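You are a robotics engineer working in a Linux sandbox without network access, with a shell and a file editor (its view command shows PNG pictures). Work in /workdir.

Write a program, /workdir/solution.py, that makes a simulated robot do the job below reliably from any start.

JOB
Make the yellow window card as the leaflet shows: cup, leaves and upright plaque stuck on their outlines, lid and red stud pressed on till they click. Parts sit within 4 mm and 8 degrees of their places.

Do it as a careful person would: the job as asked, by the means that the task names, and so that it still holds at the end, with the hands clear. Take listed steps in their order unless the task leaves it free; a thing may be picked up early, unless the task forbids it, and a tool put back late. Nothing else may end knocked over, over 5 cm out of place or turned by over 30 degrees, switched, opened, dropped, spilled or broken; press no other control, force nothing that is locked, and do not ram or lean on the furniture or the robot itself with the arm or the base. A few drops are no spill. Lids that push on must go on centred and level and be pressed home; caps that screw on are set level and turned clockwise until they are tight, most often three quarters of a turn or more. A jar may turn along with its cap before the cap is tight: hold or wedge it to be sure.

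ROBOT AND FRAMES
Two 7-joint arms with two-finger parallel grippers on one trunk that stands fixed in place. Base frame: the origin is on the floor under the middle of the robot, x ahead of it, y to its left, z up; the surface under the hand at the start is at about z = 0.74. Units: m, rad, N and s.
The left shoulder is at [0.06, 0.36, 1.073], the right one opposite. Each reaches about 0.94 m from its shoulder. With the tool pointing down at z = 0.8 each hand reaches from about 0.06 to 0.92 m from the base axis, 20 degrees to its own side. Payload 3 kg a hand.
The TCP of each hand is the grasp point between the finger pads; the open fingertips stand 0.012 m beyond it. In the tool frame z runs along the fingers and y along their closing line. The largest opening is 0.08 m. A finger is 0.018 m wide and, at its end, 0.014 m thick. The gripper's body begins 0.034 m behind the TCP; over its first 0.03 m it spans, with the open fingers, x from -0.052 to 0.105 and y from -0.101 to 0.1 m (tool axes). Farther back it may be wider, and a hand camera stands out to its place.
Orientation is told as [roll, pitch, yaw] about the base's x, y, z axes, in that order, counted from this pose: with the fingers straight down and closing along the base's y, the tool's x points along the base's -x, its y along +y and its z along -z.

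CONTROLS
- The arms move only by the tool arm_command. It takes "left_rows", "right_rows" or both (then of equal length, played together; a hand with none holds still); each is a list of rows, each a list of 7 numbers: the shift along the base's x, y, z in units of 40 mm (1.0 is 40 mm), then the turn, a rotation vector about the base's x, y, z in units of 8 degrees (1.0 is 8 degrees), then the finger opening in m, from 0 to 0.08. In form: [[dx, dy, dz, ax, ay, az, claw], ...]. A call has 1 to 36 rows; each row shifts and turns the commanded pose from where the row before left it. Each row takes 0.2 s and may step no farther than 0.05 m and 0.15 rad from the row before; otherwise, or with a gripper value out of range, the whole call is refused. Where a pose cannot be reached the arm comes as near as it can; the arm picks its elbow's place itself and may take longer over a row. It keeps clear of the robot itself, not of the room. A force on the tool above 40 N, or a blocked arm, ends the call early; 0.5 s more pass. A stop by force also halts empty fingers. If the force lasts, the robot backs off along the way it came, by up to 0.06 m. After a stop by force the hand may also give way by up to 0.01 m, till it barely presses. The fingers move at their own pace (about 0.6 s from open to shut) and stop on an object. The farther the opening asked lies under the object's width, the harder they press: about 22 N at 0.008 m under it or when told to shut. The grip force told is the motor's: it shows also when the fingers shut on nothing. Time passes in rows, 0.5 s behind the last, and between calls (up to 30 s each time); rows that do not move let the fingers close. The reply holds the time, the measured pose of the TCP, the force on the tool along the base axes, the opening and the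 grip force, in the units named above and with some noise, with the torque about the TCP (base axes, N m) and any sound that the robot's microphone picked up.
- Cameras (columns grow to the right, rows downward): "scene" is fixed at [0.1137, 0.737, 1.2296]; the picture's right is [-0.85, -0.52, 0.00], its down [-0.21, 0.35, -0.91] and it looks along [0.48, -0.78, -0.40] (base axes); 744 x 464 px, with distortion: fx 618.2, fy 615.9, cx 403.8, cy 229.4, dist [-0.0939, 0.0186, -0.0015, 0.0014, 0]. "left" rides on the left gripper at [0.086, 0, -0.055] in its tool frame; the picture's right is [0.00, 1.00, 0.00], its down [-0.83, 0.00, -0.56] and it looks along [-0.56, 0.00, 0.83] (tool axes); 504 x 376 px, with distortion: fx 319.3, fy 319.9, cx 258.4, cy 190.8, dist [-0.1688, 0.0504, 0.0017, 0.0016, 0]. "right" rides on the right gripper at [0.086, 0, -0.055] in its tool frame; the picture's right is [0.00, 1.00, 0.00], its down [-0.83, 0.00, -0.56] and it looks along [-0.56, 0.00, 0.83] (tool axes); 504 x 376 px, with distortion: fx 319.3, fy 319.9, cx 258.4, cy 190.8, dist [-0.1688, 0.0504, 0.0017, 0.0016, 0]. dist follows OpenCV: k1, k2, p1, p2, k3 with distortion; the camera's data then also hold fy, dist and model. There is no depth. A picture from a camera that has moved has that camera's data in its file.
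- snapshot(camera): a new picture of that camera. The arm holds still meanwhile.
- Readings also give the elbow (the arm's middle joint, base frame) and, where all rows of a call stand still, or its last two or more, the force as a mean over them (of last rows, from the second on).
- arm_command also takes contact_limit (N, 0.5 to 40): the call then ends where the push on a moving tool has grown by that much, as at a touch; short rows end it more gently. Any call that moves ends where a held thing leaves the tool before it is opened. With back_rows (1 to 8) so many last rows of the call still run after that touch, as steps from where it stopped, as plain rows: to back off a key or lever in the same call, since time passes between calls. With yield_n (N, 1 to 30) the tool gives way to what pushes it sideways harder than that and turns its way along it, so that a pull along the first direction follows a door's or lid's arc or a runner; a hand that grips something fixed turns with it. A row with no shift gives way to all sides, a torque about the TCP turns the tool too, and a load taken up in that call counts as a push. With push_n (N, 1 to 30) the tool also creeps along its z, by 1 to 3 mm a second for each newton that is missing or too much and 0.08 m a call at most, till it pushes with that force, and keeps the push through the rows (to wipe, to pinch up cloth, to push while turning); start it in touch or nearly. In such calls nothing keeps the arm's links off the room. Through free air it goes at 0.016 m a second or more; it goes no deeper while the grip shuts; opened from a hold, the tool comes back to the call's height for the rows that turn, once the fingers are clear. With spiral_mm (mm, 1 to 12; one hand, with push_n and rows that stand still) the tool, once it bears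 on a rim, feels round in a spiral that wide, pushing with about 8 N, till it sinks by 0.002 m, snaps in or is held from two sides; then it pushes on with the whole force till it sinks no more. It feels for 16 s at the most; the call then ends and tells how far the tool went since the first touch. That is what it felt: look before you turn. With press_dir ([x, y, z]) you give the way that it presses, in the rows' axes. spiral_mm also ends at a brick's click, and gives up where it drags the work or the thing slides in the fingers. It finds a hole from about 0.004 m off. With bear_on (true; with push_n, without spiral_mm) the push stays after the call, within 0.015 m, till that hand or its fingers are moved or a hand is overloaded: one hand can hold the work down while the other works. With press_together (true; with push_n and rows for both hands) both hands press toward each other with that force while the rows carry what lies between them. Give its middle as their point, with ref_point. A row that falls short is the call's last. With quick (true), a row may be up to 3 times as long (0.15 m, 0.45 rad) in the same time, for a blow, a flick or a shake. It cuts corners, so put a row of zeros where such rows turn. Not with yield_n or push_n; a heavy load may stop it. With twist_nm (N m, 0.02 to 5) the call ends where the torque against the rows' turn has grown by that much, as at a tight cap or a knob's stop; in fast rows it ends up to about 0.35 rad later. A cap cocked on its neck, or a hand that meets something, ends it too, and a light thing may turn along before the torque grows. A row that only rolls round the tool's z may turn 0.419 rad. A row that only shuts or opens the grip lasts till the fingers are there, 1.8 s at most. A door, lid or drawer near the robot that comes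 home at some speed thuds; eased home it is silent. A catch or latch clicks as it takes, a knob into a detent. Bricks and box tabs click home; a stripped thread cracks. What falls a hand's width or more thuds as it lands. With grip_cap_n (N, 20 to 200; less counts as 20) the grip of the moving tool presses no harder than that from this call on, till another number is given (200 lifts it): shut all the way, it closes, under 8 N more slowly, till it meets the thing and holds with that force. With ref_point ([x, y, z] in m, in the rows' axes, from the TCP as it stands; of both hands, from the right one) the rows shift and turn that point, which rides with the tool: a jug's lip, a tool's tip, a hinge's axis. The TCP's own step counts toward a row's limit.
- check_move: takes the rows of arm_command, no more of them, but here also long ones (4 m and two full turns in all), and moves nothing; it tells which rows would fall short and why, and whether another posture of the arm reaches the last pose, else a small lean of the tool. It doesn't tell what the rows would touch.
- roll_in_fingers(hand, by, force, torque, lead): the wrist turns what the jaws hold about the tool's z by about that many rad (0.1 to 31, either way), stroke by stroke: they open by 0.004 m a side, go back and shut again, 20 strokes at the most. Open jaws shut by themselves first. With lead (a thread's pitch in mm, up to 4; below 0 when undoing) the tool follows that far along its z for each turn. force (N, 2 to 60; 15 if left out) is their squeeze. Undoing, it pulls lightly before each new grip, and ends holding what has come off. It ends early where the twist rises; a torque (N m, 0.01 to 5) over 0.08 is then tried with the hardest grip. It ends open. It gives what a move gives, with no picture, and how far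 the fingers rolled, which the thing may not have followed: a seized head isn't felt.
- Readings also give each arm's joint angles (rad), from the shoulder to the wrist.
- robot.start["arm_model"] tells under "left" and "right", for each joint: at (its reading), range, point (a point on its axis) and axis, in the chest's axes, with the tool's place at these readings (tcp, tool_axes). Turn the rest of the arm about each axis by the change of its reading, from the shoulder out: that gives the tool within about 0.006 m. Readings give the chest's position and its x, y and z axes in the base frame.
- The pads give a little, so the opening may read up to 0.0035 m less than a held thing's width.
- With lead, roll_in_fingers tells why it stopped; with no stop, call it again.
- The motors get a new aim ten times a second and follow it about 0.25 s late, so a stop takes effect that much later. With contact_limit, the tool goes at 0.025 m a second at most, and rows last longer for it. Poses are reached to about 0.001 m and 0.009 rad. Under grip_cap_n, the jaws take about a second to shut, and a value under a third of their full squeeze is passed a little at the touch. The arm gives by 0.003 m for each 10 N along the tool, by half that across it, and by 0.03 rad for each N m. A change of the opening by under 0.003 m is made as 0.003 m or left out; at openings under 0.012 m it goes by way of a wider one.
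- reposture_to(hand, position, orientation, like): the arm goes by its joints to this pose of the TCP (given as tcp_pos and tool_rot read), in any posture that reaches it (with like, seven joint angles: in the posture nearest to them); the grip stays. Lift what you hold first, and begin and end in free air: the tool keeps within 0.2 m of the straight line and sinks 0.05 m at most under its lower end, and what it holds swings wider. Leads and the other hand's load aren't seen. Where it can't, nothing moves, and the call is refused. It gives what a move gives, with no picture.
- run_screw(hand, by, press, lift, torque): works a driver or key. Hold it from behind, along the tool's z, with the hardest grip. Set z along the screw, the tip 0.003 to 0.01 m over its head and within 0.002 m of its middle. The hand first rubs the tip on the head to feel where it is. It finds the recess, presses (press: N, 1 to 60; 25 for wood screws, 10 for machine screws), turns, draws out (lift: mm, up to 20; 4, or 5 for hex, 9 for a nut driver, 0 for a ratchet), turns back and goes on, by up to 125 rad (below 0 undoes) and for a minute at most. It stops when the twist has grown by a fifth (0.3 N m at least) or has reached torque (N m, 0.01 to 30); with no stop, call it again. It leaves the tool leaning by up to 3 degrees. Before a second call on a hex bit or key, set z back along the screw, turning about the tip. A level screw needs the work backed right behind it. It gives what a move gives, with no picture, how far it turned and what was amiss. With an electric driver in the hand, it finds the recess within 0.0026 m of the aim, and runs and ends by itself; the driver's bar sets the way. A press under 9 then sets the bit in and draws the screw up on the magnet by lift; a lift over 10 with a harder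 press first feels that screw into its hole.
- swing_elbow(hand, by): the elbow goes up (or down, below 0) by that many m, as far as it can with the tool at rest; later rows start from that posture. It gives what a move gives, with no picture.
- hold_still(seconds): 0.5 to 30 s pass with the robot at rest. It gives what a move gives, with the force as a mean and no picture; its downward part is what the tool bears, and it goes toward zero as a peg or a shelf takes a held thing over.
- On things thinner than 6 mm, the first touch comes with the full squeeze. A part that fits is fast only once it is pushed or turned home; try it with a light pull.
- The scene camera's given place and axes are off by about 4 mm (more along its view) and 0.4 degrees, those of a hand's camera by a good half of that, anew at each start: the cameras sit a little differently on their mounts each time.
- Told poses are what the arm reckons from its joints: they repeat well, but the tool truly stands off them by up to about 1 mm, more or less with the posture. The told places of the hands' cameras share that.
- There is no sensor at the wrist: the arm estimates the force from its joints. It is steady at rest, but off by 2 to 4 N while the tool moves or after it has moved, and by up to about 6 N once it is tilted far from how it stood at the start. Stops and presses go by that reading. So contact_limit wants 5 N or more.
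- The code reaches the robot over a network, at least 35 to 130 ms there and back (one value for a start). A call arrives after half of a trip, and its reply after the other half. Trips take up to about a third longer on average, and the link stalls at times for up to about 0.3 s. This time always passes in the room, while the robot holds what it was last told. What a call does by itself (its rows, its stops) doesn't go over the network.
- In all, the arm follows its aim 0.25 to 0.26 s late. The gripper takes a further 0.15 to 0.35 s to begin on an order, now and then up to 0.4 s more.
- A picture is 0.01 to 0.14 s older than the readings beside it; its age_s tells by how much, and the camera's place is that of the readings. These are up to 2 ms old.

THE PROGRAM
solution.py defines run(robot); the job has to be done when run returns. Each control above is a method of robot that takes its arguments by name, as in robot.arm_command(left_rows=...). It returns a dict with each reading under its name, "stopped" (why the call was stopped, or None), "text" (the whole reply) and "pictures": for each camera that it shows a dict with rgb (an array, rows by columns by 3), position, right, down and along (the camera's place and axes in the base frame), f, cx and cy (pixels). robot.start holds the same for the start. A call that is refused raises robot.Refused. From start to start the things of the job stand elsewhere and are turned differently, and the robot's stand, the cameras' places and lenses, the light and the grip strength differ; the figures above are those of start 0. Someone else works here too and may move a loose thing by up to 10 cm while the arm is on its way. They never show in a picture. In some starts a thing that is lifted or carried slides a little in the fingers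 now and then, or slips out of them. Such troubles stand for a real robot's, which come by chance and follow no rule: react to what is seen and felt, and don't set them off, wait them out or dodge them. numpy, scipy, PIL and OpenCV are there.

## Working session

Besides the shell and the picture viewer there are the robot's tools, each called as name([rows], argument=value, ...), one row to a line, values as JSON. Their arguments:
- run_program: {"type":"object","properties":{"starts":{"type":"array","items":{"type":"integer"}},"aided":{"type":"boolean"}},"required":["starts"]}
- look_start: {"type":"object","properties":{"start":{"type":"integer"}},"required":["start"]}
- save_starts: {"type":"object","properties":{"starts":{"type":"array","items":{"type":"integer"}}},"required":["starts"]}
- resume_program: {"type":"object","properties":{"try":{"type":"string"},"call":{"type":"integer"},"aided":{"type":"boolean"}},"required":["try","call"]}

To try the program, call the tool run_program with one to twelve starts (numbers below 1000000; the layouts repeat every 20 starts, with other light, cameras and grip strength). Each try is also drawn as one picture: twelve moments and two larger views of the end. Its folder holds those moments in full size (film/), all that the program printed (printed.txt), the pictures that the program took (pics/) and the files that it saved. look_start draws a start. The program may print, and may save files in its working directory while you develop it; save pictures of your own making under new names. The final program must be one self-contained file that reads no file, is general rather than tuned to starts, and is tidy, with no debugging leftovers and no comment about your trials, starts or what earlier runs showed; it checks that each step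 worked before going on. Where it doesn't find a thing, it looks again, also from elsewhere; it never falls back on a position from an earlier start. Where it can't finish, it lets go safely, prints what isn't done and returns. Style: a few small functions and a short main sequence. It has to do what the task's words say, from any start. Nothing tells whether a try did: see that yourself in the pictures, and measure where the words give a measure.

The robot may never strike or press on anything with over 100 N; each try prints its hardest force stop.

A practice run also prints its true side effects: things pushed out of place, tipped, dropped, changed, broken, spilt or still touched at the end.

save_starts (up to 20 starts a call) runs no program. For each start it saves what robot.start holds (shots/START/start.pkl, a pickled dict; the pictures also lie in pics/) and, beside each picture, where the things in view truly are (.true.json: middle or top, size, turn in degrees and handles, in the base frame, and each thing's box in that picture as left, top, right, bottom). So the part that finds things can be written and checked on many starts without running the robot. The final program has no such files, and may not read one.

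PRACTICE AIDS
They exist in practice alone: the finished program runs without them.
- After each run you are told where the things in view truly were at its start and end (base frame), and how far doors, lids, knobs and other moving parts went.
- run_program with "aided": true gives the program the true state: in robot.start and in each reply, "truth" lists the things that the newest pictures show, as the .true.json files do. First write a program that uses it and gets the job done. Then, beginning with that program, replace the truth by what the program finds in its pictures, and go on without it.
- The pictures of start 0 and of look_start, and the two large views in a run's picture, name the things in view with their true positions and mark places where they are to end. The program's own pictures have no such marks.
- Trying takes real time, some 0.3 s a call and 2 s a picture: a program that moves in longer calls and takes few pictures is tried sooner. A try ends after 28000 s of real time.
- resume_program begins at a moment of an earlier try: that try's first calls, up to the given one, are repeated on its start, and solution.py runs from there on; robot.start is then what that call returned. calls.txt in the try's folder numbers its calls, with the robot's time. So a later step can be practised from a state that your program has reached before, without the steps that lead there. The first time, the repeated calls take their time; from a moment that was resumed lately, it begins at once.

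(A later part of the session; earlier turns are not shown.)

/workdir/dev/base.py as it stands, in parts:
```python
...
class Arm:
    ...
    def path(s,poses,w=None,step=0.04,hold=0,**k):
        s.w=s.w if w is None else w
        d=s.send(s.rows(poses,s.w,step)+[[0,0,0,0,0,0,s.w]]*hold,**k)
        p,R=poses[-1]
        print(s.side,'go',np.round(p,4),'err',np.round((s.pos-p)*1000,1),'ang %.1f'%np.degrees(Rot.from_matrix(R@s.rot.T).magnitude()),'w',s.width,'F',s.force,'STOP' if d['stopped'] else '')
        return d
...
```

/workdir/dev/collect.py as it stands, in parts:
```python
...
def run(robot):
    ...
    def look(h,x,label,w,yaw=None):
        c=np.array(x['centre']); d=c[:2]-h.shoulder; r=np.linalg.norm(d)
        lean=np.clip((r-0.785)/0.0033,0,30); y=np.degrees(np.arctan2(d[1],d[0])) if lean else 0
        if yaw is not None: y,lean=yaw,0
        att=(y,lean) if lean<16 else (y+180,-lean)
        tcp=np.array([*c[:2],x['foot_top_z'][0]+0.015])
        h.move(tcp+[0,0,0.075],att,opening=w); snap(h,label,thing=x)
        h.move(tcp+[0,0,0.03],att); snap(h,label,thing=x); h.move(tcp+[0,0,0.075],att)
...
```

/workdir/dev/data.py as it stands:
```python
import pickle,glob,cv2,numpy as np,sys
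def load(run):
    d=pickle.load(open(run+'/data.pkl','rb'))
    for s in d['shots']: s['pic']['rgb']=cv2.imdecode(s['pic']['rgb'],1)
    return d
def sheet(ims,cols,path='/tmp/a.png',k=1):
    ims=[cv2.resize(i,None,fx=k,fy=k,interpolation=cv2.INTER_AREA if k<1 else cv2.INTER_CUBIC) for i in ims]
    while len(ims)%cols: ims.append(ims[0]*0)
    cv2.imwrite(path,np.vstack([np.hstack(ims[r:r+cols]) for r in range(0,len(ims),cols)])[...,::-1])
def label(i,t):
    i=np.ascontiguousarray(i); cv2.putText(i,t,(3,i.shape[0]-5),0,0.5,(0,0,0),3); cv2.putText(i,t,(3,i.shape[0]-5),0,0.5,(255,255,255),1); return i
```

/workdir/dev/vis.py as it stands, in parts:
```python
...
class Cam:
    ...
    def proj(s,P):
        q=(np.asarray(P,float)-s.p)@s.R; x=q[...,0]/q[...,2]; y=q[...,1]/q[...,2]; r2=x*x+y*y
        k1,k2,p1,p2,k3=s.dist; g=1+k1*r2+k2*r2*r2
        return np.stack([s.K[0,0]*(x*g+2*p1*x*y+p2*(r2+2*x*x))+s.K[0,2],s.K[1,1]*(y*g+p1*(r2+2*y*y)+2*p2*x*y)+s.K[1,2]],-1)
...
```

run_program(starts=[110,111,112,113,114,116,117,118,119], aided=true)

```text
start 110: the program ran to its end; ended at 59 s after 51 calls; force stops 0; side effects: none; picture: runs/024_start110/film.png
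truly, at the start (base frame, m): yellow window card middle [0.698, -0.068, 0.754], turned -116.0 degrees; shaker cup middle [0.54, 0.175, 0.758], turned -106.0 degrees; gold shaker bead middle [0.6, 0.06, 0.754], turned -36.0 degrees; gold shaker bead middle [0.682, 0.265, 0.754], turned -131.0 degrees; gold shaker bead middle [0.737, 0.162, 0.754], turned 37.0 degrees; stick-on leaf middle [0.78, -0.185, 0.761], turned -90.0 degrees; stick-on leaf middle [0.78, -0.255, 0.761], turned -90.0 degrees; stick-on plaque middle [0.7, -0.22, 0.761], turned -90.0 degrees; shaker lid middle [0.821, 0.219, 0.755], turned 81.0 degrees; red press stud middle [0.843, -0.124, 0.755], turned -78.0 degrees; yellow window card cover middle [0.734, 0.025, 0.76], turned to 11.0 degrees (shut 180.0, open 0.0); pink project board middle [0.69, 0.015, 0.749], turned -90.0 degrees
truly, at the end (base frame, m): yellow window card middle [0.698, -0.068, 0.754], turned -116.0 degrees; shaker cup middle [0.54, 0.175, 0.758], turned -106.0 degrees; gold shaker bead middle [0.6, 0.06, 0.754], turned -36.0 degrees; gold shaker bead middle [0.682, 0.265, 0.754], turned -131.0 degrees; gold shaker bead middle [0.737, 0.162, 0.754], turned 37.0 degrees; stick-on leaf middle [0.78, -0.185, 0.761], turned -90.0 degrees; stick-on leaf middle [0.78, -0.255, 0.761], turned -90.0 degrees; stick-on plaque middle [0.7, -0.22, 0.761], turned -90.0 degrees; shaker lid middle [0.821, 0.219, 0.755], turned 81.0 degrees; red press stud middle [0.843, -0.124, 0.755], turned -78.0 degrees
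truly, parts that move: yellow window card cover turns from 180 (shut) to 0 (open) degrees: 11 at the start, 11 to 11 on the way, 11 at the end
left move [ 0.717 -0.023  0.943] [  0 -15] err [-5.7  4.9  0.2] None

start 111: the program ran to its end; ended at 58 s after 51 calls; force stops 0; side effects: none; picture: runs/024_start111/film.png
truly, at the start (base frame, m): yellow window card middle [0.577, -0.082, 0.754], turned -158.0 degrees; shaker cup middle [0.692, 0.106, 0.758], turned -53.0 degrees; gold shaker bead middle [0.805, 0.28, 0.754], turned -160.0 degrees; gold shaker bead middle [0.584, 0.23, 0.754], turned 148.0 degrees; gold shaker bead middle [0.538, 0.048, 0.754], turned -154.0 degrees; stick-on leaf middle [0.78, -0.235, 0.761], turned -90.0 degrees; stick-on leaf middle [0.78, -0.305, 0.761], turned -90.0 degrees; stick-on plaque middle [0.7, -0.27, 0.761], turned -90.0 degrees; shaker lid middle [0.603, 0.317, 0.755], turned 24.0 degrees; red press stud middle [0.582, 0.065, 0.755], turned 153.0 degrees; yellow window card cover middle [0.665, -0.037, 0.76], turned to 11.0 degrees (shut 180.0, open 0.0); pink project board middle [0.69, -0.035, 0.749], turned -90.0 degrees
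truly, at the end (base frame, m): yellow window card middle [0.577, -0.082, 0.754], turned -158.0 degrees; shaker cup middle [0.692, 0.106, 0.758], turned -53.0 degrees; gold shaker bead middle [0.805, 0.28, 0.754], turned -160.0 degrees; gold shaker bead middle [0.584, 0.23, 0.754], turned 148.0 degrees; gold shaker bead middle [0.574, 0.11, 0.754], turned -156.0 degrees; stick-on leaf middle [0.78, -0.235, 0.761], turned -90.0 degrees; stick-on leaf middle [0.78, -0.305, 0.761], turned -90.0 degrees; stick-on plaque middle [0.7, -0.27, 0.761], turned -90.0 degrees; shaker lid middle [0.603, 0.317, 0.755], turned 24.0 degrees; red press stud middle [0.582, 0.065, 0.755], turned 153.0 degrees
truly, parts that move: yellow window card cover turns from 180 (shut) to 0 (open) degrees: 11 at the start, 11 to 11 on the way, 11 at the end

start 112: the program ran to its end; ended at 63 s after 51 calls; force stops 0; side effects: none; picture: runs/024_start112/film.png
truly, at the start (base frame, m): yellow window card middle [0.67, -0.135, 0.754], turned -90.0 degrees; shaker cup middle [0.616, 0.076, 0.758], turned -79.0 degrees; gold shaker bead middle [0.684, 0.087, 0.756], turned -132.0 degrees; gold shaker bead middle [0.533, 0.176, 0.754], turned -29.0 degrees; gold shaker bead middle [0.768, -0.094, 0.754], turned 36.0 degrees; stick-on leaf middle [0.73, -0.285, 0.761], turned -90.0 degrees; stick-on leaf middle [0.73, -0.355, 0.761], turned -90.0 degrees; stick-on plaque middle [0.65, -0.32, 0.761], turned -90.0 degrees; shaker lid middle [0.771, 0.075, 0.755], turned -43.0 degrees; red press stud middle [0.568, -0.082, 0.755], turned -99.0 degrees; yellow window card cover middle [0.661, -0.036, 0.76], turned to 11.0 degrees (shut 180.0, open 0.0); pink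 project board middle [0.64, -0.085, 0.749], turned -90.0 degrees
truly, at the end (base frame, m): yellow window card middle [0.67, -0.135, 0.754], turned -90.0 degrees; shaker cup middle [0.616, 0.076, 0.758], turned -79.0 degrees; gold shaker bead middle [0.684, 0.087, 0.756], turned -132.0 degrees; gold shaker bead middle [0.533, 0.176, 0.754], turned -29.0 degrees; gold shaker bead middle [0.768, -0.094, 0.754], turned 36.0 degrees; stick-on leaf middle [0.73, -0.285, 0.761], turned -90.0 degrees; stick-on leaf middle [0.73, -0.355, 0.761], turned -90.0 degrees; stick-on plaque middle [0.65, -0.32, 0.761], turned -90.0 degrees; shaker lid middle [0.771, 0.075, 0.755], turned -43.0 degrees; red press stud middle [0.568, -0.082, 0.755], turned -99.0 degrees
truly, parts that move: yellow window card cover turns from 180 (shut) to 0 (open) degrees: 11 at the start, 11 to 11 on the way, 11 at the end

start 113: the program ran to its end; ended at 50 s after 51 calls; force stops 0; side effects: none; picture: runs/024_start113/film.png
truly, at the start (base frame, m): yellow window card middle [0.668, 0.103, 0.754], turned 100.0 degrees; shaker cup middle [0.649, 0.382, 0.758], turned 176.0 degrees; gold shaker bead middle [0.535, 0.147, 0.754], turned -14.0 degrees; gold shaker bead middle [0.751, 0.232, 0.754], turned -85.0 degrees; gold shaker bead middle [0.508, 0.274, 0.754], turned 2.0 degrees; stick-on leaf middle [0.73, -0.185, 0.761], turned -90.0 degrees; stick-on leaf middle [0.73, -0.255, 0.761], turned -90.0 degrees; stick-on plaque middle [0.65, -0.22, 0.761], turned -90.0 degrees; shaker lid middle [0.548, 0.339, 0.755], turned -166.0 degrees; red press stud middle [0.629, -0.098, 0.755], turned -156.0 degrees; yellow window card cover middle [0.694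, 0.007, 0.76], turned to 11.0 degrees (shut 180.0, open 0.0); pink project board middle [0.64, 0.015, 0.749], turned -90.0 degrees; window card leaflet middle [0.975, -0.003, 0.873], turned -95.0 degrees
truly, at the end (base frame, m): yellow window card middle [0.668, 0.103, 0.754], turned 100.0 degrees; shaker cup middle [0.649, 0.382, 0.758], turned 176.0 degrees; gold shaker bead middle [0.535, 0.147, 0.754], turned -14.0 degrees; gold shaker bead middle [0.751, 0.232, 0.754], turned -85.0 degrees; gold shaker bead middle [0.508, 0.274, 0.754], turned 2.0 degrees; stick-on leaf middle [0.73, -0.185, 0.761], turned -90.0 degrees; stick-on leaf middle [0.73, -0.255, 0.761], turned -90.0 degrees; stick-on plaque middle [0.65, -0.22, 0.761], turned -90.0 degrees; shaker lid middle [0.548, 0.339, 0.755], turned -166.0 degrees; red press stud middle [0.629, -0.098, 0.755], turned -156.0 degrees
truly, parts that move: yellow window card cover turns from 180 (shut) to 0 (open) degrees: 11 at the start, 11 to 11 on the way, 11 at the end

start 114: the program ran to its end; ended at 53 s after 51 calls; force stops 0; side effects: none; picture: runs/024_start114/film.png
truly, at the start (base frame, m): yellow window card middle [0.663, -0.042, 0.754], turned -21.0 degrees; shaker cup middle [0.677, 0.384, 0.758], turned 174.0 degrees; gold shaker bead middle [0.66, 0.256, 0.754], turned 8.0 degrees; gold shaker bead middle [0.532, 0.364, 0.754], turned -153.0 degrees; gold shaker bead middle [0.515, 0.275, 0.754], turned -112.0 degrees; stick-on leaf middle [0.68, -0.185, 0.761], turned -90.0 degrees; stick-on leaf middle [0.68, -0.255, 0.761], turned -90.0 degrees; stick-on plaque middle [0.6, -0.22, 0.761], turned -90.0 degrees; shaker lid middle [0.723, 0.278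, 0.755], turned -88.0 degrees; red press stud middle [0.709, -0.19, 0.755], turned 101.0 degrees; pink project board middle [0.59, 0.015, 0.749], turned -90.0 degrees; yellow window card cover middle [0.567, -0.014, 0.76], turned to 11.0 degrees (shut 180.0, open 0.0); window card leaflet middle [0.922, -0.097, 0.873], turned -86.0 degrees
truly, at the end (base frame, m): yellow window card middle [0.663, -0.042, 0.754], turned -21.0 degrees; shaker cup middle [0.677, 0.384, 0.758], turned 174.0 degrees; gold shaker bead middle [0.66, 0.256, 0.754], turned 8.0 degrees; gold shaker bead middle [0.532, 0.364, 0.754], turned -153.0 degrees; gold shaker bead middle [0.515, 0.275, 0.754], turned -112.0 degrees; stick-on leaf middle [0.68, -0.185, 0.761], turned -90.0 degrees; stick-on leaf middle [0.68, -0.255, 0.761], turned -90.0 degrees; stick-on plaque middle [0.6, -0.22, 0.761], turned -90.0 degrees; shaker lid middle [0.723, 0.278, 0.755], turned -88.0 degrees; red press stud middle [0.709, -0.19, 0.755], turned 101.0 degrees
truly, parts that move: yellow window card cover turns from 180 (shut) to 0 (open) degrees: 11 at the start, 11 to 11 on the way, 11 at the end

start 116: the program ran to its end; ended at 50 s after 51 calls; force stops 0; side effects: none; picture: runs/024_start116/film.png
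truly, at the start (base frame, m): yellow window card middle [0.58, 0.003, 0.754], turned 120.0 degrees; shaker cup middle [0.767, 0.386, 0.758], turned -80.0 degrees; gold shaker bead middle [0.763, 0.241, 0.754], turned 94.0 degrees; gold shaker bead middle [0.706, 0.386, 0.754], turned -45.0 degrees; gold shaker bead middle [0.643, 0.14, 0.754], turned -94.0 degrees; stick-on leaf middle [0.73, -0.185, 0.761], turned -90.0 degrees; stick-on leaf middle [0.73, -0.255, 0.761], turned -90.0 degrees; stick-on plaque middle [0.65, -0.22, 0.761], turned -90.0 degrees; shaker lid middle [0.665, 0.298, 0.755], turned -174.0 degrees; red press stud middle [0.495, -0.247, 0.755], turned -148.0 degrees; yellow window card cover middle [0.637, -0.079, 0.76], turned to 11.0 degrees (shut 180.0, open 0.0); pink project board middle [0.64, 0.015, 0.749], turned -90.0 degrees
truly, at the end (base frame, m): yellow window card middle [0.58, 0.003, 0.754], turned 120.0 degrees; shaker cup middle [0.767, 0.386, 0.758], turned -80.0 degrees; gold shaker bead middle [0.763, 0.241, 0.754], turned 94.0 degrees; gold shaker bead middle [0.706, 0.386, 0.754], turned -45.0 degrees; gold shaker bead middle [0.643, 0.14, 0.754], turned -94.0 degrees; stick-on leaf middle [0.73, -0.185, 0.761], turned -90.0 degrees; stick-on leaf middle [0.73, -0.255, 0.761], turned -90.0 degrees; stick-on plaque middle [0.65, -0.22, 0.761], turned -90.0 degrees; shaker lid middle [0.665, 0.298, 0.755], turned -174.0 degrees; red press stud middle [0.495, -0.247, 0.755], turned -148.0 degrees; yellow window card cover middle [0.637, -0.079, 0.76], turned to 11.0 degrees (shut 180.0, open 0.0)
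truly, parts that move: yellow window card cover turns from 180 (shut) to 0 (open) degrees: 11 at the start, 11 to 11 on the way, 11 at the end

start 117: the program ran to its end; ended at 54 s after 51 calls; force stops 0; side effects: none; picture: runs/024_start117/film.png
truly, at the start (base frame, m): yellow window card middle [0.493, 0.051, 0.754], turned 114.0 degrees; shaker cup middle [0.732, 0.421, 0.758], turned -67.0 degrees; gold shaker bead middle [0.589, 0.402, 0.754], turned 174.0 degrees; gold shaker bead middle [0.549, 0.192, 0.754], turned -114.0 degrees; gold shaker bead middle [0.471, 0.205, 0.754], turned -34.0 degrees; stick-on leaf middle [0.68, -0.135, 0.761], turned -90.0 degrees; stick-on leaf middle [0.68, -0.205, 0.761], turned -90.0 degrees; stick-on plaque middle [0.6, -0.17, 0.761], turned -90.0 degrees; shaker lid middle [0.699, 0.056, 0.755], turned -111.0 degrees; red press stud middle [0.49, -0.22, 0.755], turned 93.0 degrees; yellow window card cover middle [0.542, -0.036, 0.76], turned to 11.0 degrees (shut 180.0, open 0.0); pink project board middle [0.59, 0.065, 0.749], turned -90.0 degrees; window card leaflet middle [0.922, 0.053, 0.873], turned -97.0 degrees
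truly, at the end (base frame, m): yellow window card middle [0.493, 0.051, 0.754], turned 114.0 degrees; shaker cup middle [0.732, 0.421, 0.758], turned -67.0 degrees; gold shaker bead middle [0.589, 0.402, 0.754], turned 174.0 degrees; gold shaker bead middle [0.549, 0.192, 0.754], turned -114.0 degrees; gold shaker bead middle [0.471, 0.205, 0.754], turned -34.0 degrees; stick-on leaf middle [0.68, -0.205, 0.761], turned -90.0 degrees; stick-on plaque middle [0.6, -0.17, 0.761], turned -90.0 degrees; shaker lid middle [0.699, 0.056, 0.755], turned -111.0 degrees; red press stud middle [0.49, -0.22, 0.755], turned 93.0 degrees; yellow window card cover middle [0.542, -0.036, 0.76], turned to 11.0 degrees (shut 180.0, open 0.0); pink project board middle [0.59, 0.065, 0.749], turned -90.0 degrees
truly, parts that move: yellow window card cover turns from 180 (shut) to 0 (open) degrees: 11 at the start, 11 to 11 on the way, 11 at the end

start 118: the program ran to its end; ended at 58 s after 51 calls; force stops 0; side effects: none; picture: runs/024_start118/film.png
truly, at the start (base frame, m): yellow window card middle [0.651, 0.028, 0.754], turned 178.0 degrees; shaker cup middle [0.506, 0.077, 0.758], turned -155.0 degrees; gold shaker bead middle [0.517, 0.24, 0.754], turned -57.0 degrees; gold shaker bead middle [0.621, 0.456, 0.754], turned -148.0 degrees; gold shaker bead middle [0.516, -0.019, 0.754], turned -51.0 degrees; stick-on leaf middle [0.73, -0.135, 0.761], turned -90.0 degrees; stick-on leaf middle [0.73, -0.205, 0.761], turned -90.0 degrees; stick-on plaque middle [0.65, -0.17, 0.761], turned -90.0 degrees; shaker lid middle [0.779, 0.237, 0.755], turned -174.0 degrees; red press stud middle [0.592, -0.094, 0.755], turned -26.0 degrees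; pink project board middle [0.64, 0.065, 0.749], turned -90.0 degrees; yellow window card cover middle [0.75, 0.033, 0.76], turned to 11.0 degrees (shut 180.0, open 0.0)
truly, at the end (base frame, m): yellow window card middle [0.651, 0.028, 0.754], turned 178.0 degrees; shaker cup middle [0.506, 0.077, 0.758], turned -155.0 degrees; gold shaker bead middle [0.517, 0.24, 0.754], turned -57.0 degrees; gold shaker bead middle [0.621, 0.456, 0.754], turned -148.0 degrees; gold shaker bead middle [0.516, -0.019, 0.754], turned -51.0 degrees; stick-on leaf middle [0.73, -0.205, 0.761], turned -90.0 degrees; stick-on plaque middle [0.65, -0.17, 0.761], turned -90.0 degrees; shaker lid middle [0.779, 0.237, 0.755], turned -174.0 degrees; red press stud middle [0.592, -0.094, 0.755], turned -26.0 degrees
truly, parts that move: yellow window card cover turns from 180 (shut) to 0 (open) degrees: 11 at the start, 11 to 11 on the way, 11 at the end

start 119: the program ran to its end; ended at 59 s after 51 calls; force stops 0; side effects: none; picture: runs/024_start119/film.png
truly, at the start (base frame, m): yellow window card middle [0.709, 0.053, 0.754], turned -72.0 degrees; shaker cup middle [0.654, 0.369, 0.758], turned 76.0 degrees; gold shaker bead middle [0.839, 0.092, 0.754], turned -62.0 degrees; gold shaker bead middle [0.552, 0.022, 0.754], turned 147.0 degrees; gold shaker bead middle [0.534, 0.133, 0.754], turned -95.0 degrees; stick-on leaf middle [0.78, -0.135, 0.761], turned -90.0 degrees; stick-on leaf middle [0.78, -0.205, 0.761], turned -90.0 degrees; stick-on plaque middle [0.7, -0.17, 0.761], turned -90.0 degrees; shaker lid middle [0.797, 0.42, 0.755], turned 36.0 degrees; red press stud middle [0.591, -0.19, 0.755], turned -8.0 degrees; yellow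 window card cover middle [0.671, 0.145, 0.76], turned to 11.0 degrees (shut 180.0, open 0.0); pink project board middle [0.69, 0.065, 0.749], turned -90.0 degrees
truly, at the end (base frame, m): yellow window card middle [0.709, 0.053, 0.754], turned -72.0 degrees; shaker cup middle [0.654, 0.369, 0.758], turned 76.0 degrees; gold shaker bead middle [0.839, 0.092, 0.754], turned -62.0 degrees; gold shaker bead middle [0.552, 0.022, 0.754], turned 147.0 degrees; gold shaker bead middle [0.534, 0.133, 0.754], turned -95.0 degrees; stick-on leaf middle [0.78, -0.135, 0.761], turned -90.0 degrees; stick-on leaf middle [0.78, -0.205, 0.761], turned -90.0 degrees; stick-on plaque middle [0.7, -0.17, 0.761], turned -90.0 degrees; shaker lid middle [0.797, 0.42, 0.755], turned 36.0 degrees; red press stud middle [0.591, -0.19, 0.755], turned -8.0 degrees; yellow window card cover middle [0.671, 0.145, 0.76], turned to 11.0 degrees (shut 180.0, open 0.0)
truly, parts that move: yellow window card cover turns from 180 (shut) to 0 (open) degrees: 11 at the start, 11 to 11 on the way, 11 at the end
right move [0.69  0.101 0.943] [  0 -15] err [-14.5 -20.    3.6] None
```

```bash
cd /workdir
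cat >> dev/data.py <<'E'
def runs(): return sorted(glob.glob('/workdir/runs/02[234]_start*'),key=lambda r:int(r.split('start')[1])%20)
def kind(x):
    n=x['name']
    if 'leaflet' in n or 'cover' in n: return n.split()[-1]
    return {'yellow window card':'card','shaker cup':'cup','gold shaker bead':'bead','stick-on leaf':'leaf','stick-on plaque':'plaque','shaker lid':'lid','red press stud':'stud','pink project board':'board'}.get(n,n)
E
python - <<'E'
import sys; sys.path.insert(0,'dev')
from data import *; from vis import Cam
import matplotlib; matplotlib.use('Agg'); import matplotlib.pyplot as plt
np.set_printoptions(precision=3,suppress=True)
pts={}
for r in runs():
    d=load(r); T=d['things']; b=np.array([x for x in T if kind(x)=='board'][0]['centre'])
    lf=[x for x in T if kind(x)=='leaflet'][0]; a=np.radians(lf['yaw']); u=np.array([np.cos(a),np.sin(a)]); v=np.array([-u[1],u[0]])
    c=np.array(lf['centre'][:2])-b[:2]-v*0.0965
    print(r[-3:],'leaflet foot',c-u*.21,c+u*.21, set(kind(x) for x in T)-{'card','cup','bead','leaf','plaque','lid','stud','board','leaflet','cover'})
    for s in d['shots']:
        if s['label']=='start': continue
        c=Cam(s['pic']); im=cv2.blur(c.rgb,(3,3)).astype(float)
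        hsv=cv2.cvtColor(c.rgb,cv2.COLOR_RGB2HSV); m=(hsv[...,0]>150)&(hsv[...,0]<175)&(hsv[...,1]>80)
        if m.mean()<0.05: continue
        pink=np.median(im[m],0)
        for x in s['truth']:
            k=kind(x); p=np.array([*x['centre'][:2],x['foot_top_z'][1]]) if 'foot_top_z' in x else None
            if k=='card': p[2]=0.7513
            elif k=='cup': p[2]-=0.006
            elif k=='leaf': p[0]+=0.003
            elif k=='board': k='table'; p=p+[0.2,0.3,0]; p[2]=0.74
            elif k not in('bead','stud','lid'): continue
            if (p-c.p)@c.R[:,2]<0.7*np.linalg.norm(p-c.p): continue
            uv=c.proj(p)
            if 5<uv[0]<499 and 5<uv[1]<270: pts.setdefault(k,[]).append((im[int(uv[1]),int(uv[0])],pink))
        pts.setdefault('board',[]).append((pink,pink))
fig,ax=plt.subplots(1,2,figsize=(16,8))
for k,v in pts.items():
    v=np.array(v)+1
    for A,col in zip(ax,(v[:,0],v[:,0]/v[:,1]*[200,90,150])):
        hsv=cv2.cvtColor((col/255).astype(np.float32)[None],cv2.COLOR_RGB2HSV)[0]
        A.scatter((hsv[:,0]+90)%360-90,hsv[:,1],s=6,label=k)
ax[0].legend(); ax[0].grid(); ax[1].grid(); plt.tight_layout(); plt.savefig('/tmp/a.png',dpi=90)
print(np.percentile(np.array(pts['board'])[:,0],[0,5,50,95,100],axis=0))
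E
```

```text
Traceback (most recent call last):
  File "<stdin>", line 3, in <module>
ModuleNotFoundError: No module named 'matplotlib'
```

View /tmp/a.png

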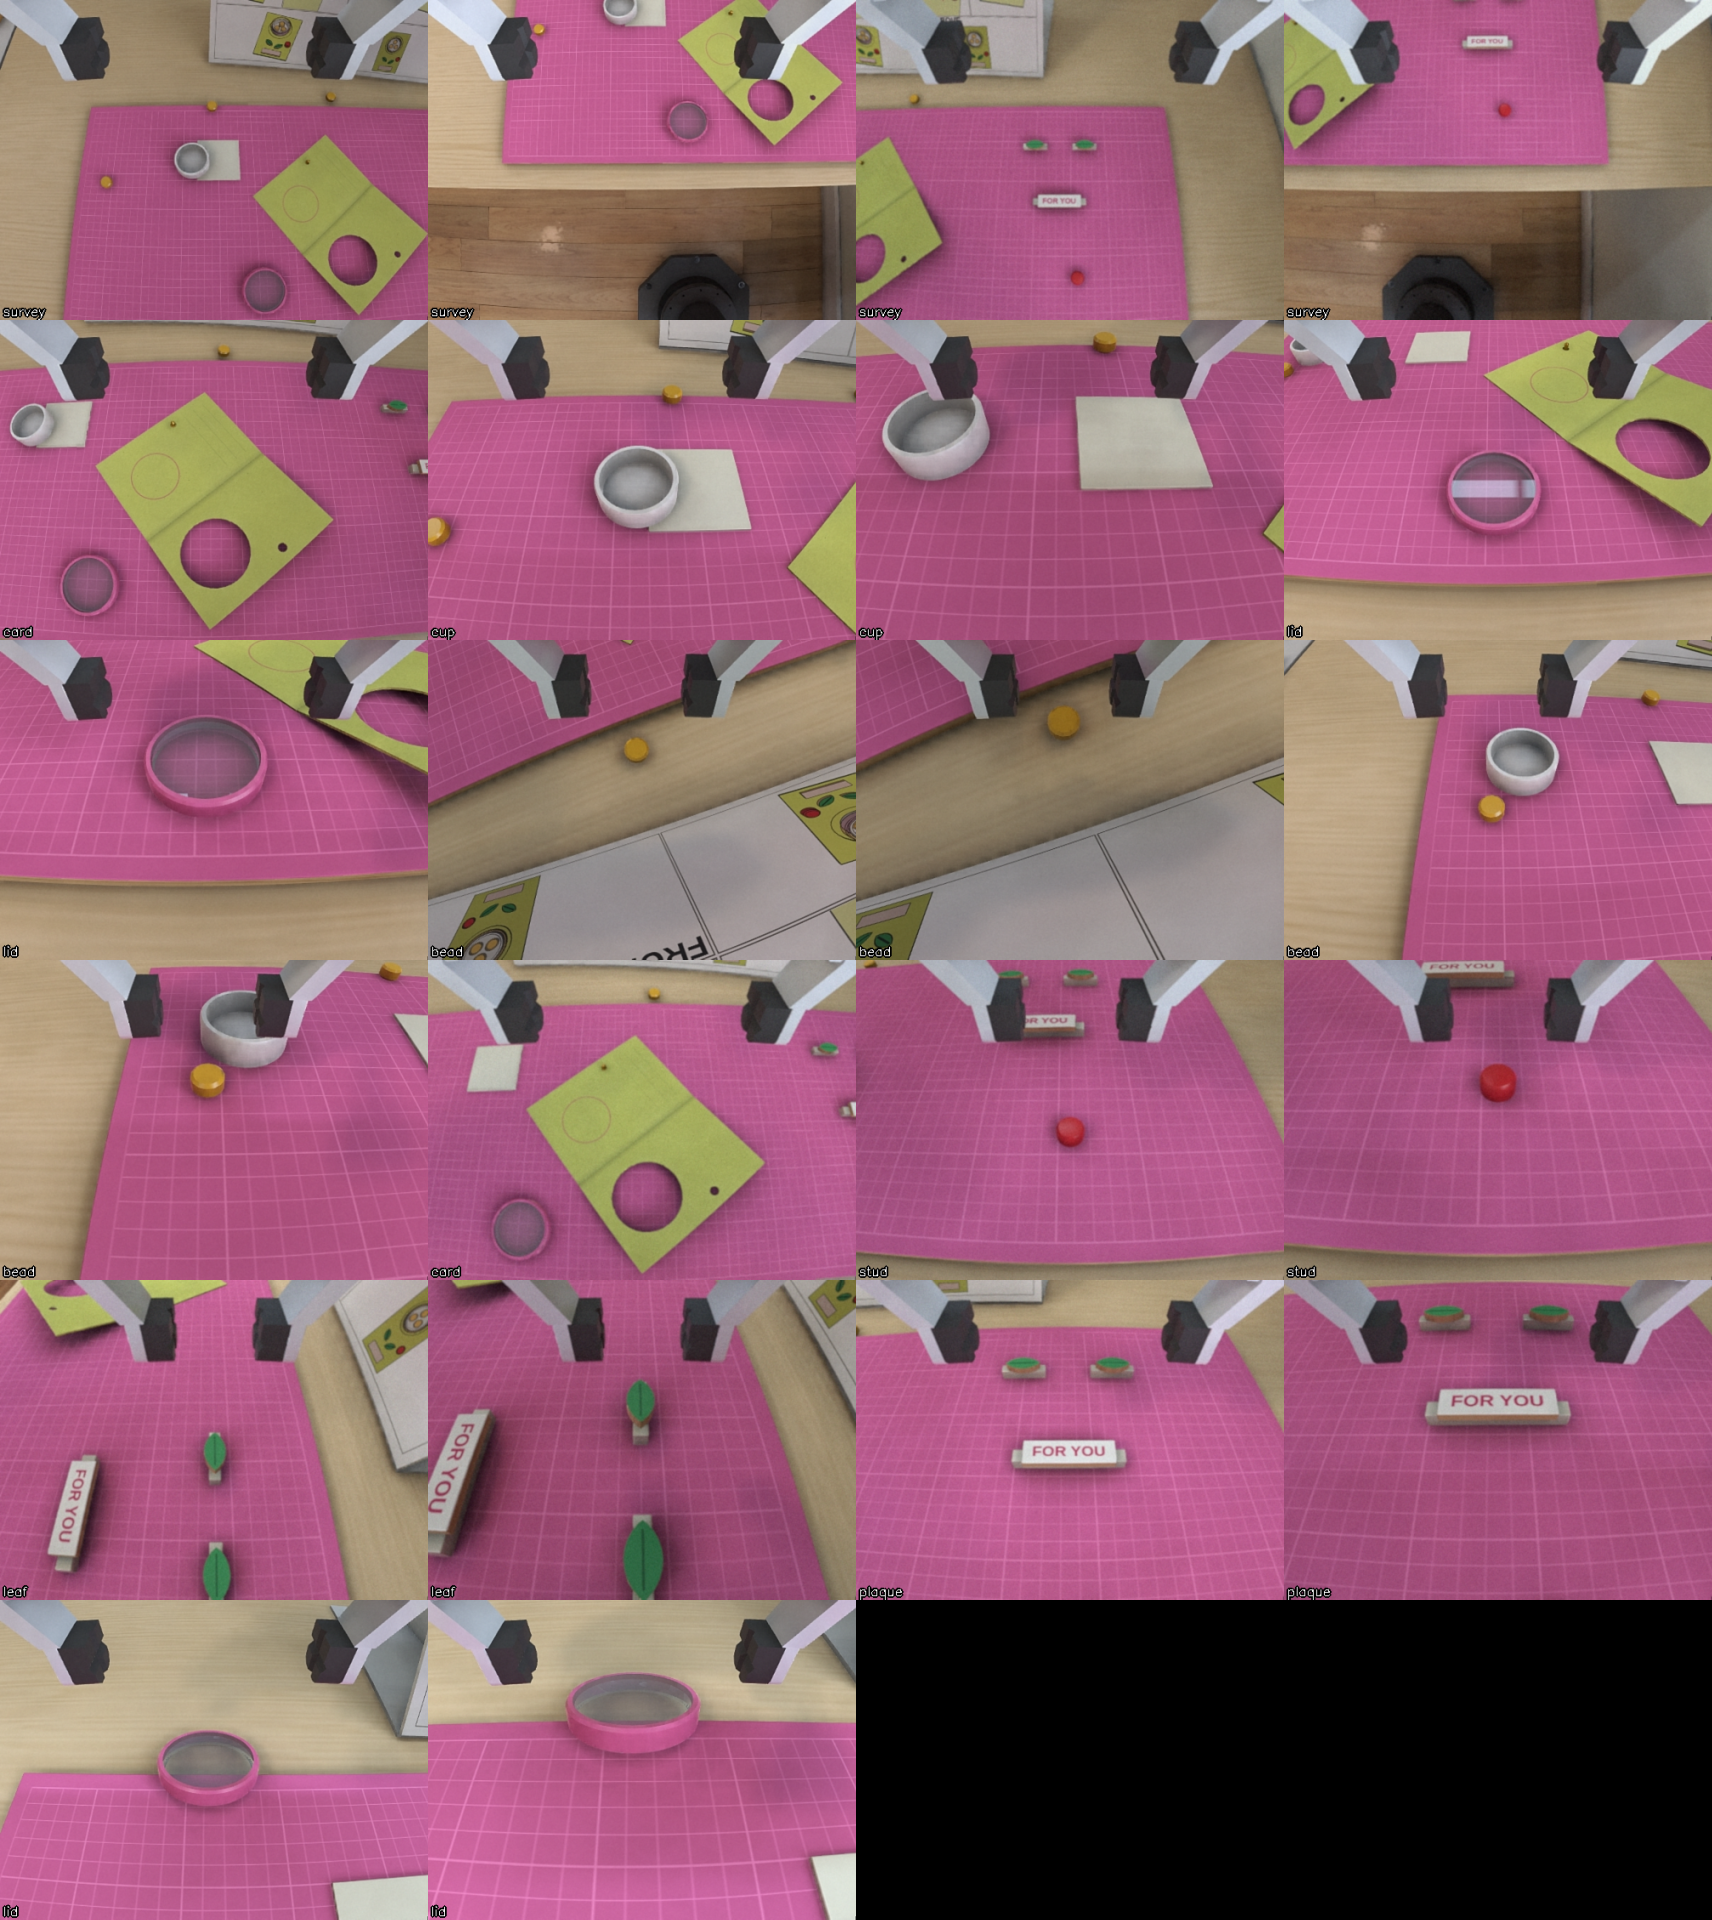

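```bash
cd /workdir; cat > dev/colours.py <<'E'
import sys; sys.path.insert(0,'/workdir/dev')
from data import *; from vis import Cam
np.set_printoptions(precision=3,suppress=True)
pts={}
for r in runs():
    d=load(r); T=d['things']; b=np.array([x for x in T if kind(x)=='board'][0]['centre'])
    lf=[x for x in T if kind(x)=='leaflet'][0]; a=np.radians(lf['yaw']); u=np.array([np.cos(a),np.sin(a)]); v=np.array([-u[1],u[0]])
    c=np.array(lf['centre'][:2])-b[:2]-v*0.0965
    print(r[-3:],'leaflet foot',c-u*.21,c+u*.21)
    for s in d['shots']:
        if s['label']=='start': continue
        c=Cam(s['pic']); im=cv2.blur(c.rgb,(3,3)).astype(float)
        hsv=cv2.cvtColor(c.rgb,cv2.COLOR_RGB2HSV); m=(hsv[...,0]>150)&(hsv[...,0]<175)&(hsv[...,1]>80)
        if m.mean()<0.05: continue
        pink=np.median(im[m],0)
        for x in s['truth']:
            k=kind(x); p=np.array([*x['centre'][:2],x['foot_top_z'][1]]) if 'foot_top_z' in x else None
            if k=='card': p[2]=0.7513
            elif k=='cup': p[2]-=0.006
            elif k=='leaf': p[0]+=0.003
            elif k=='board': k='table'; p=p+[0.18,0.3,0]; p[2]=0.74
            elif k not in('bead','stud','lid'): continue
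            if (p-c.p)@c.R[:,2]<0.7*np.linalg.norm(p-c.p): continue
            uv=c.proj(p)
            if 5<uv[0]<499 and 5<uv[1]<270: pts.setdefault(k,[]).append((im[int(uv[1]),int(uv[0])],pink))
        pts.setdefault('board',[]).append((pink,pink))
out=np.full((500,1500,3),255,np.uint8)
cols=dict(card=(170,170,0),cup=(0,0,0),bead=(255,140,0),leaf=(0,170,0),lid=(0,0,255),stud=(255,0,0),board=(255,0,255),table=(120,70,20))
for j in(0,1):
    for h in range(-90,181,30): cv2.line(out,(int(j*750+(h+90)*2.7),0),(int(j*750+(h+90)*2.7),500),(220,220,220)); cv2.putText(out,str(h),(int(j*750+(h+90)*2.7),495),0,0.4,(0,0,0))
for s in range(0,11): cv2.line(out,(0,480-s*47),(1500,480-s*47),(220,220,220))
for k,v in pts.items():
    v=np.array(v)+1
    for j,col in enumerate((v[:,0],v[:,0]/v[:,1]*[200,90,150])):
        for h,s,_ in cv2.cvtColor((col/255).astype(np.float32)[None],cv2.COLOR_RGB2HSV)[0]:
            if (h+90)%360<275: cv2.circle(out,(int(j*750+(h+90)%360*2.7),int(480-s*470)),1,cols[k],-1)
cv2.imwrite('/tmp/a.png',out[...,::-1])
print(np.percentile(np.array(pts['board'])[:,0],[0,5,50,95,100],axis=0))
E
python dev/colours.py
```

```text
100 leaflet foot [0.18  0.086] [ 0.26  -0.327]
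rt1 leaflet foot [0.193 0.153] [ 0.186 -0.267]
102 leaflet foot [0.183 0.208] [ 0.263 -0.205]
103 leaflet foot [0.311 0.148] [ 0.181 -0.252]
104 leaflet foot [0.22  0.248] [ 0.235 -0.172]
105 leaflet foot [0.215 0.166] [ 0.208 -0.254]
106 leaflet foot [0.187 0.182] [ 0.209 -0.238]
107 leaflet foot [0.253 0.137] [ 0.224 -0.282]
108 leaflet foot [0.228 0.302] [ 0.177 -0.115]
109 leaflet foot [0.182 0.242] [ 0.233 -0.175]
110 leaflet foot [0.22  0.101] [ 0.227 -0.319]
111 leaflet foot [0.189 0.232] [ 0.269 -0.181]
112 leaflet foot [0.277 0.236] [ 0.19  -0.174]
113 leaflet foot [0.257 0.2  ] [ 0.221 -0.219]
114 leaflet foot [0.221 0.091] [ 0.25  -0.328]
t15 leaflet foot [0.247 0.212] [ 0.218 -0.207]
116 leaflet foot [0.18  0.161] [ 0.187 -0.259]
117 leaflet foot [0.262 0.208] [ 0.211 -0.209]
118 leaflet foot [0.227 0.191] [ 0.249 -0.229]
119 leaflet foot [0.194 0.221] [ 0.245 -0.196]
[[143.    68.   102.  ]
 [161.    77.   118.95]
 [192.    94.   145.  ]
 [229.   114.05 175.05]
 [254.   160.   243.  ]]
```

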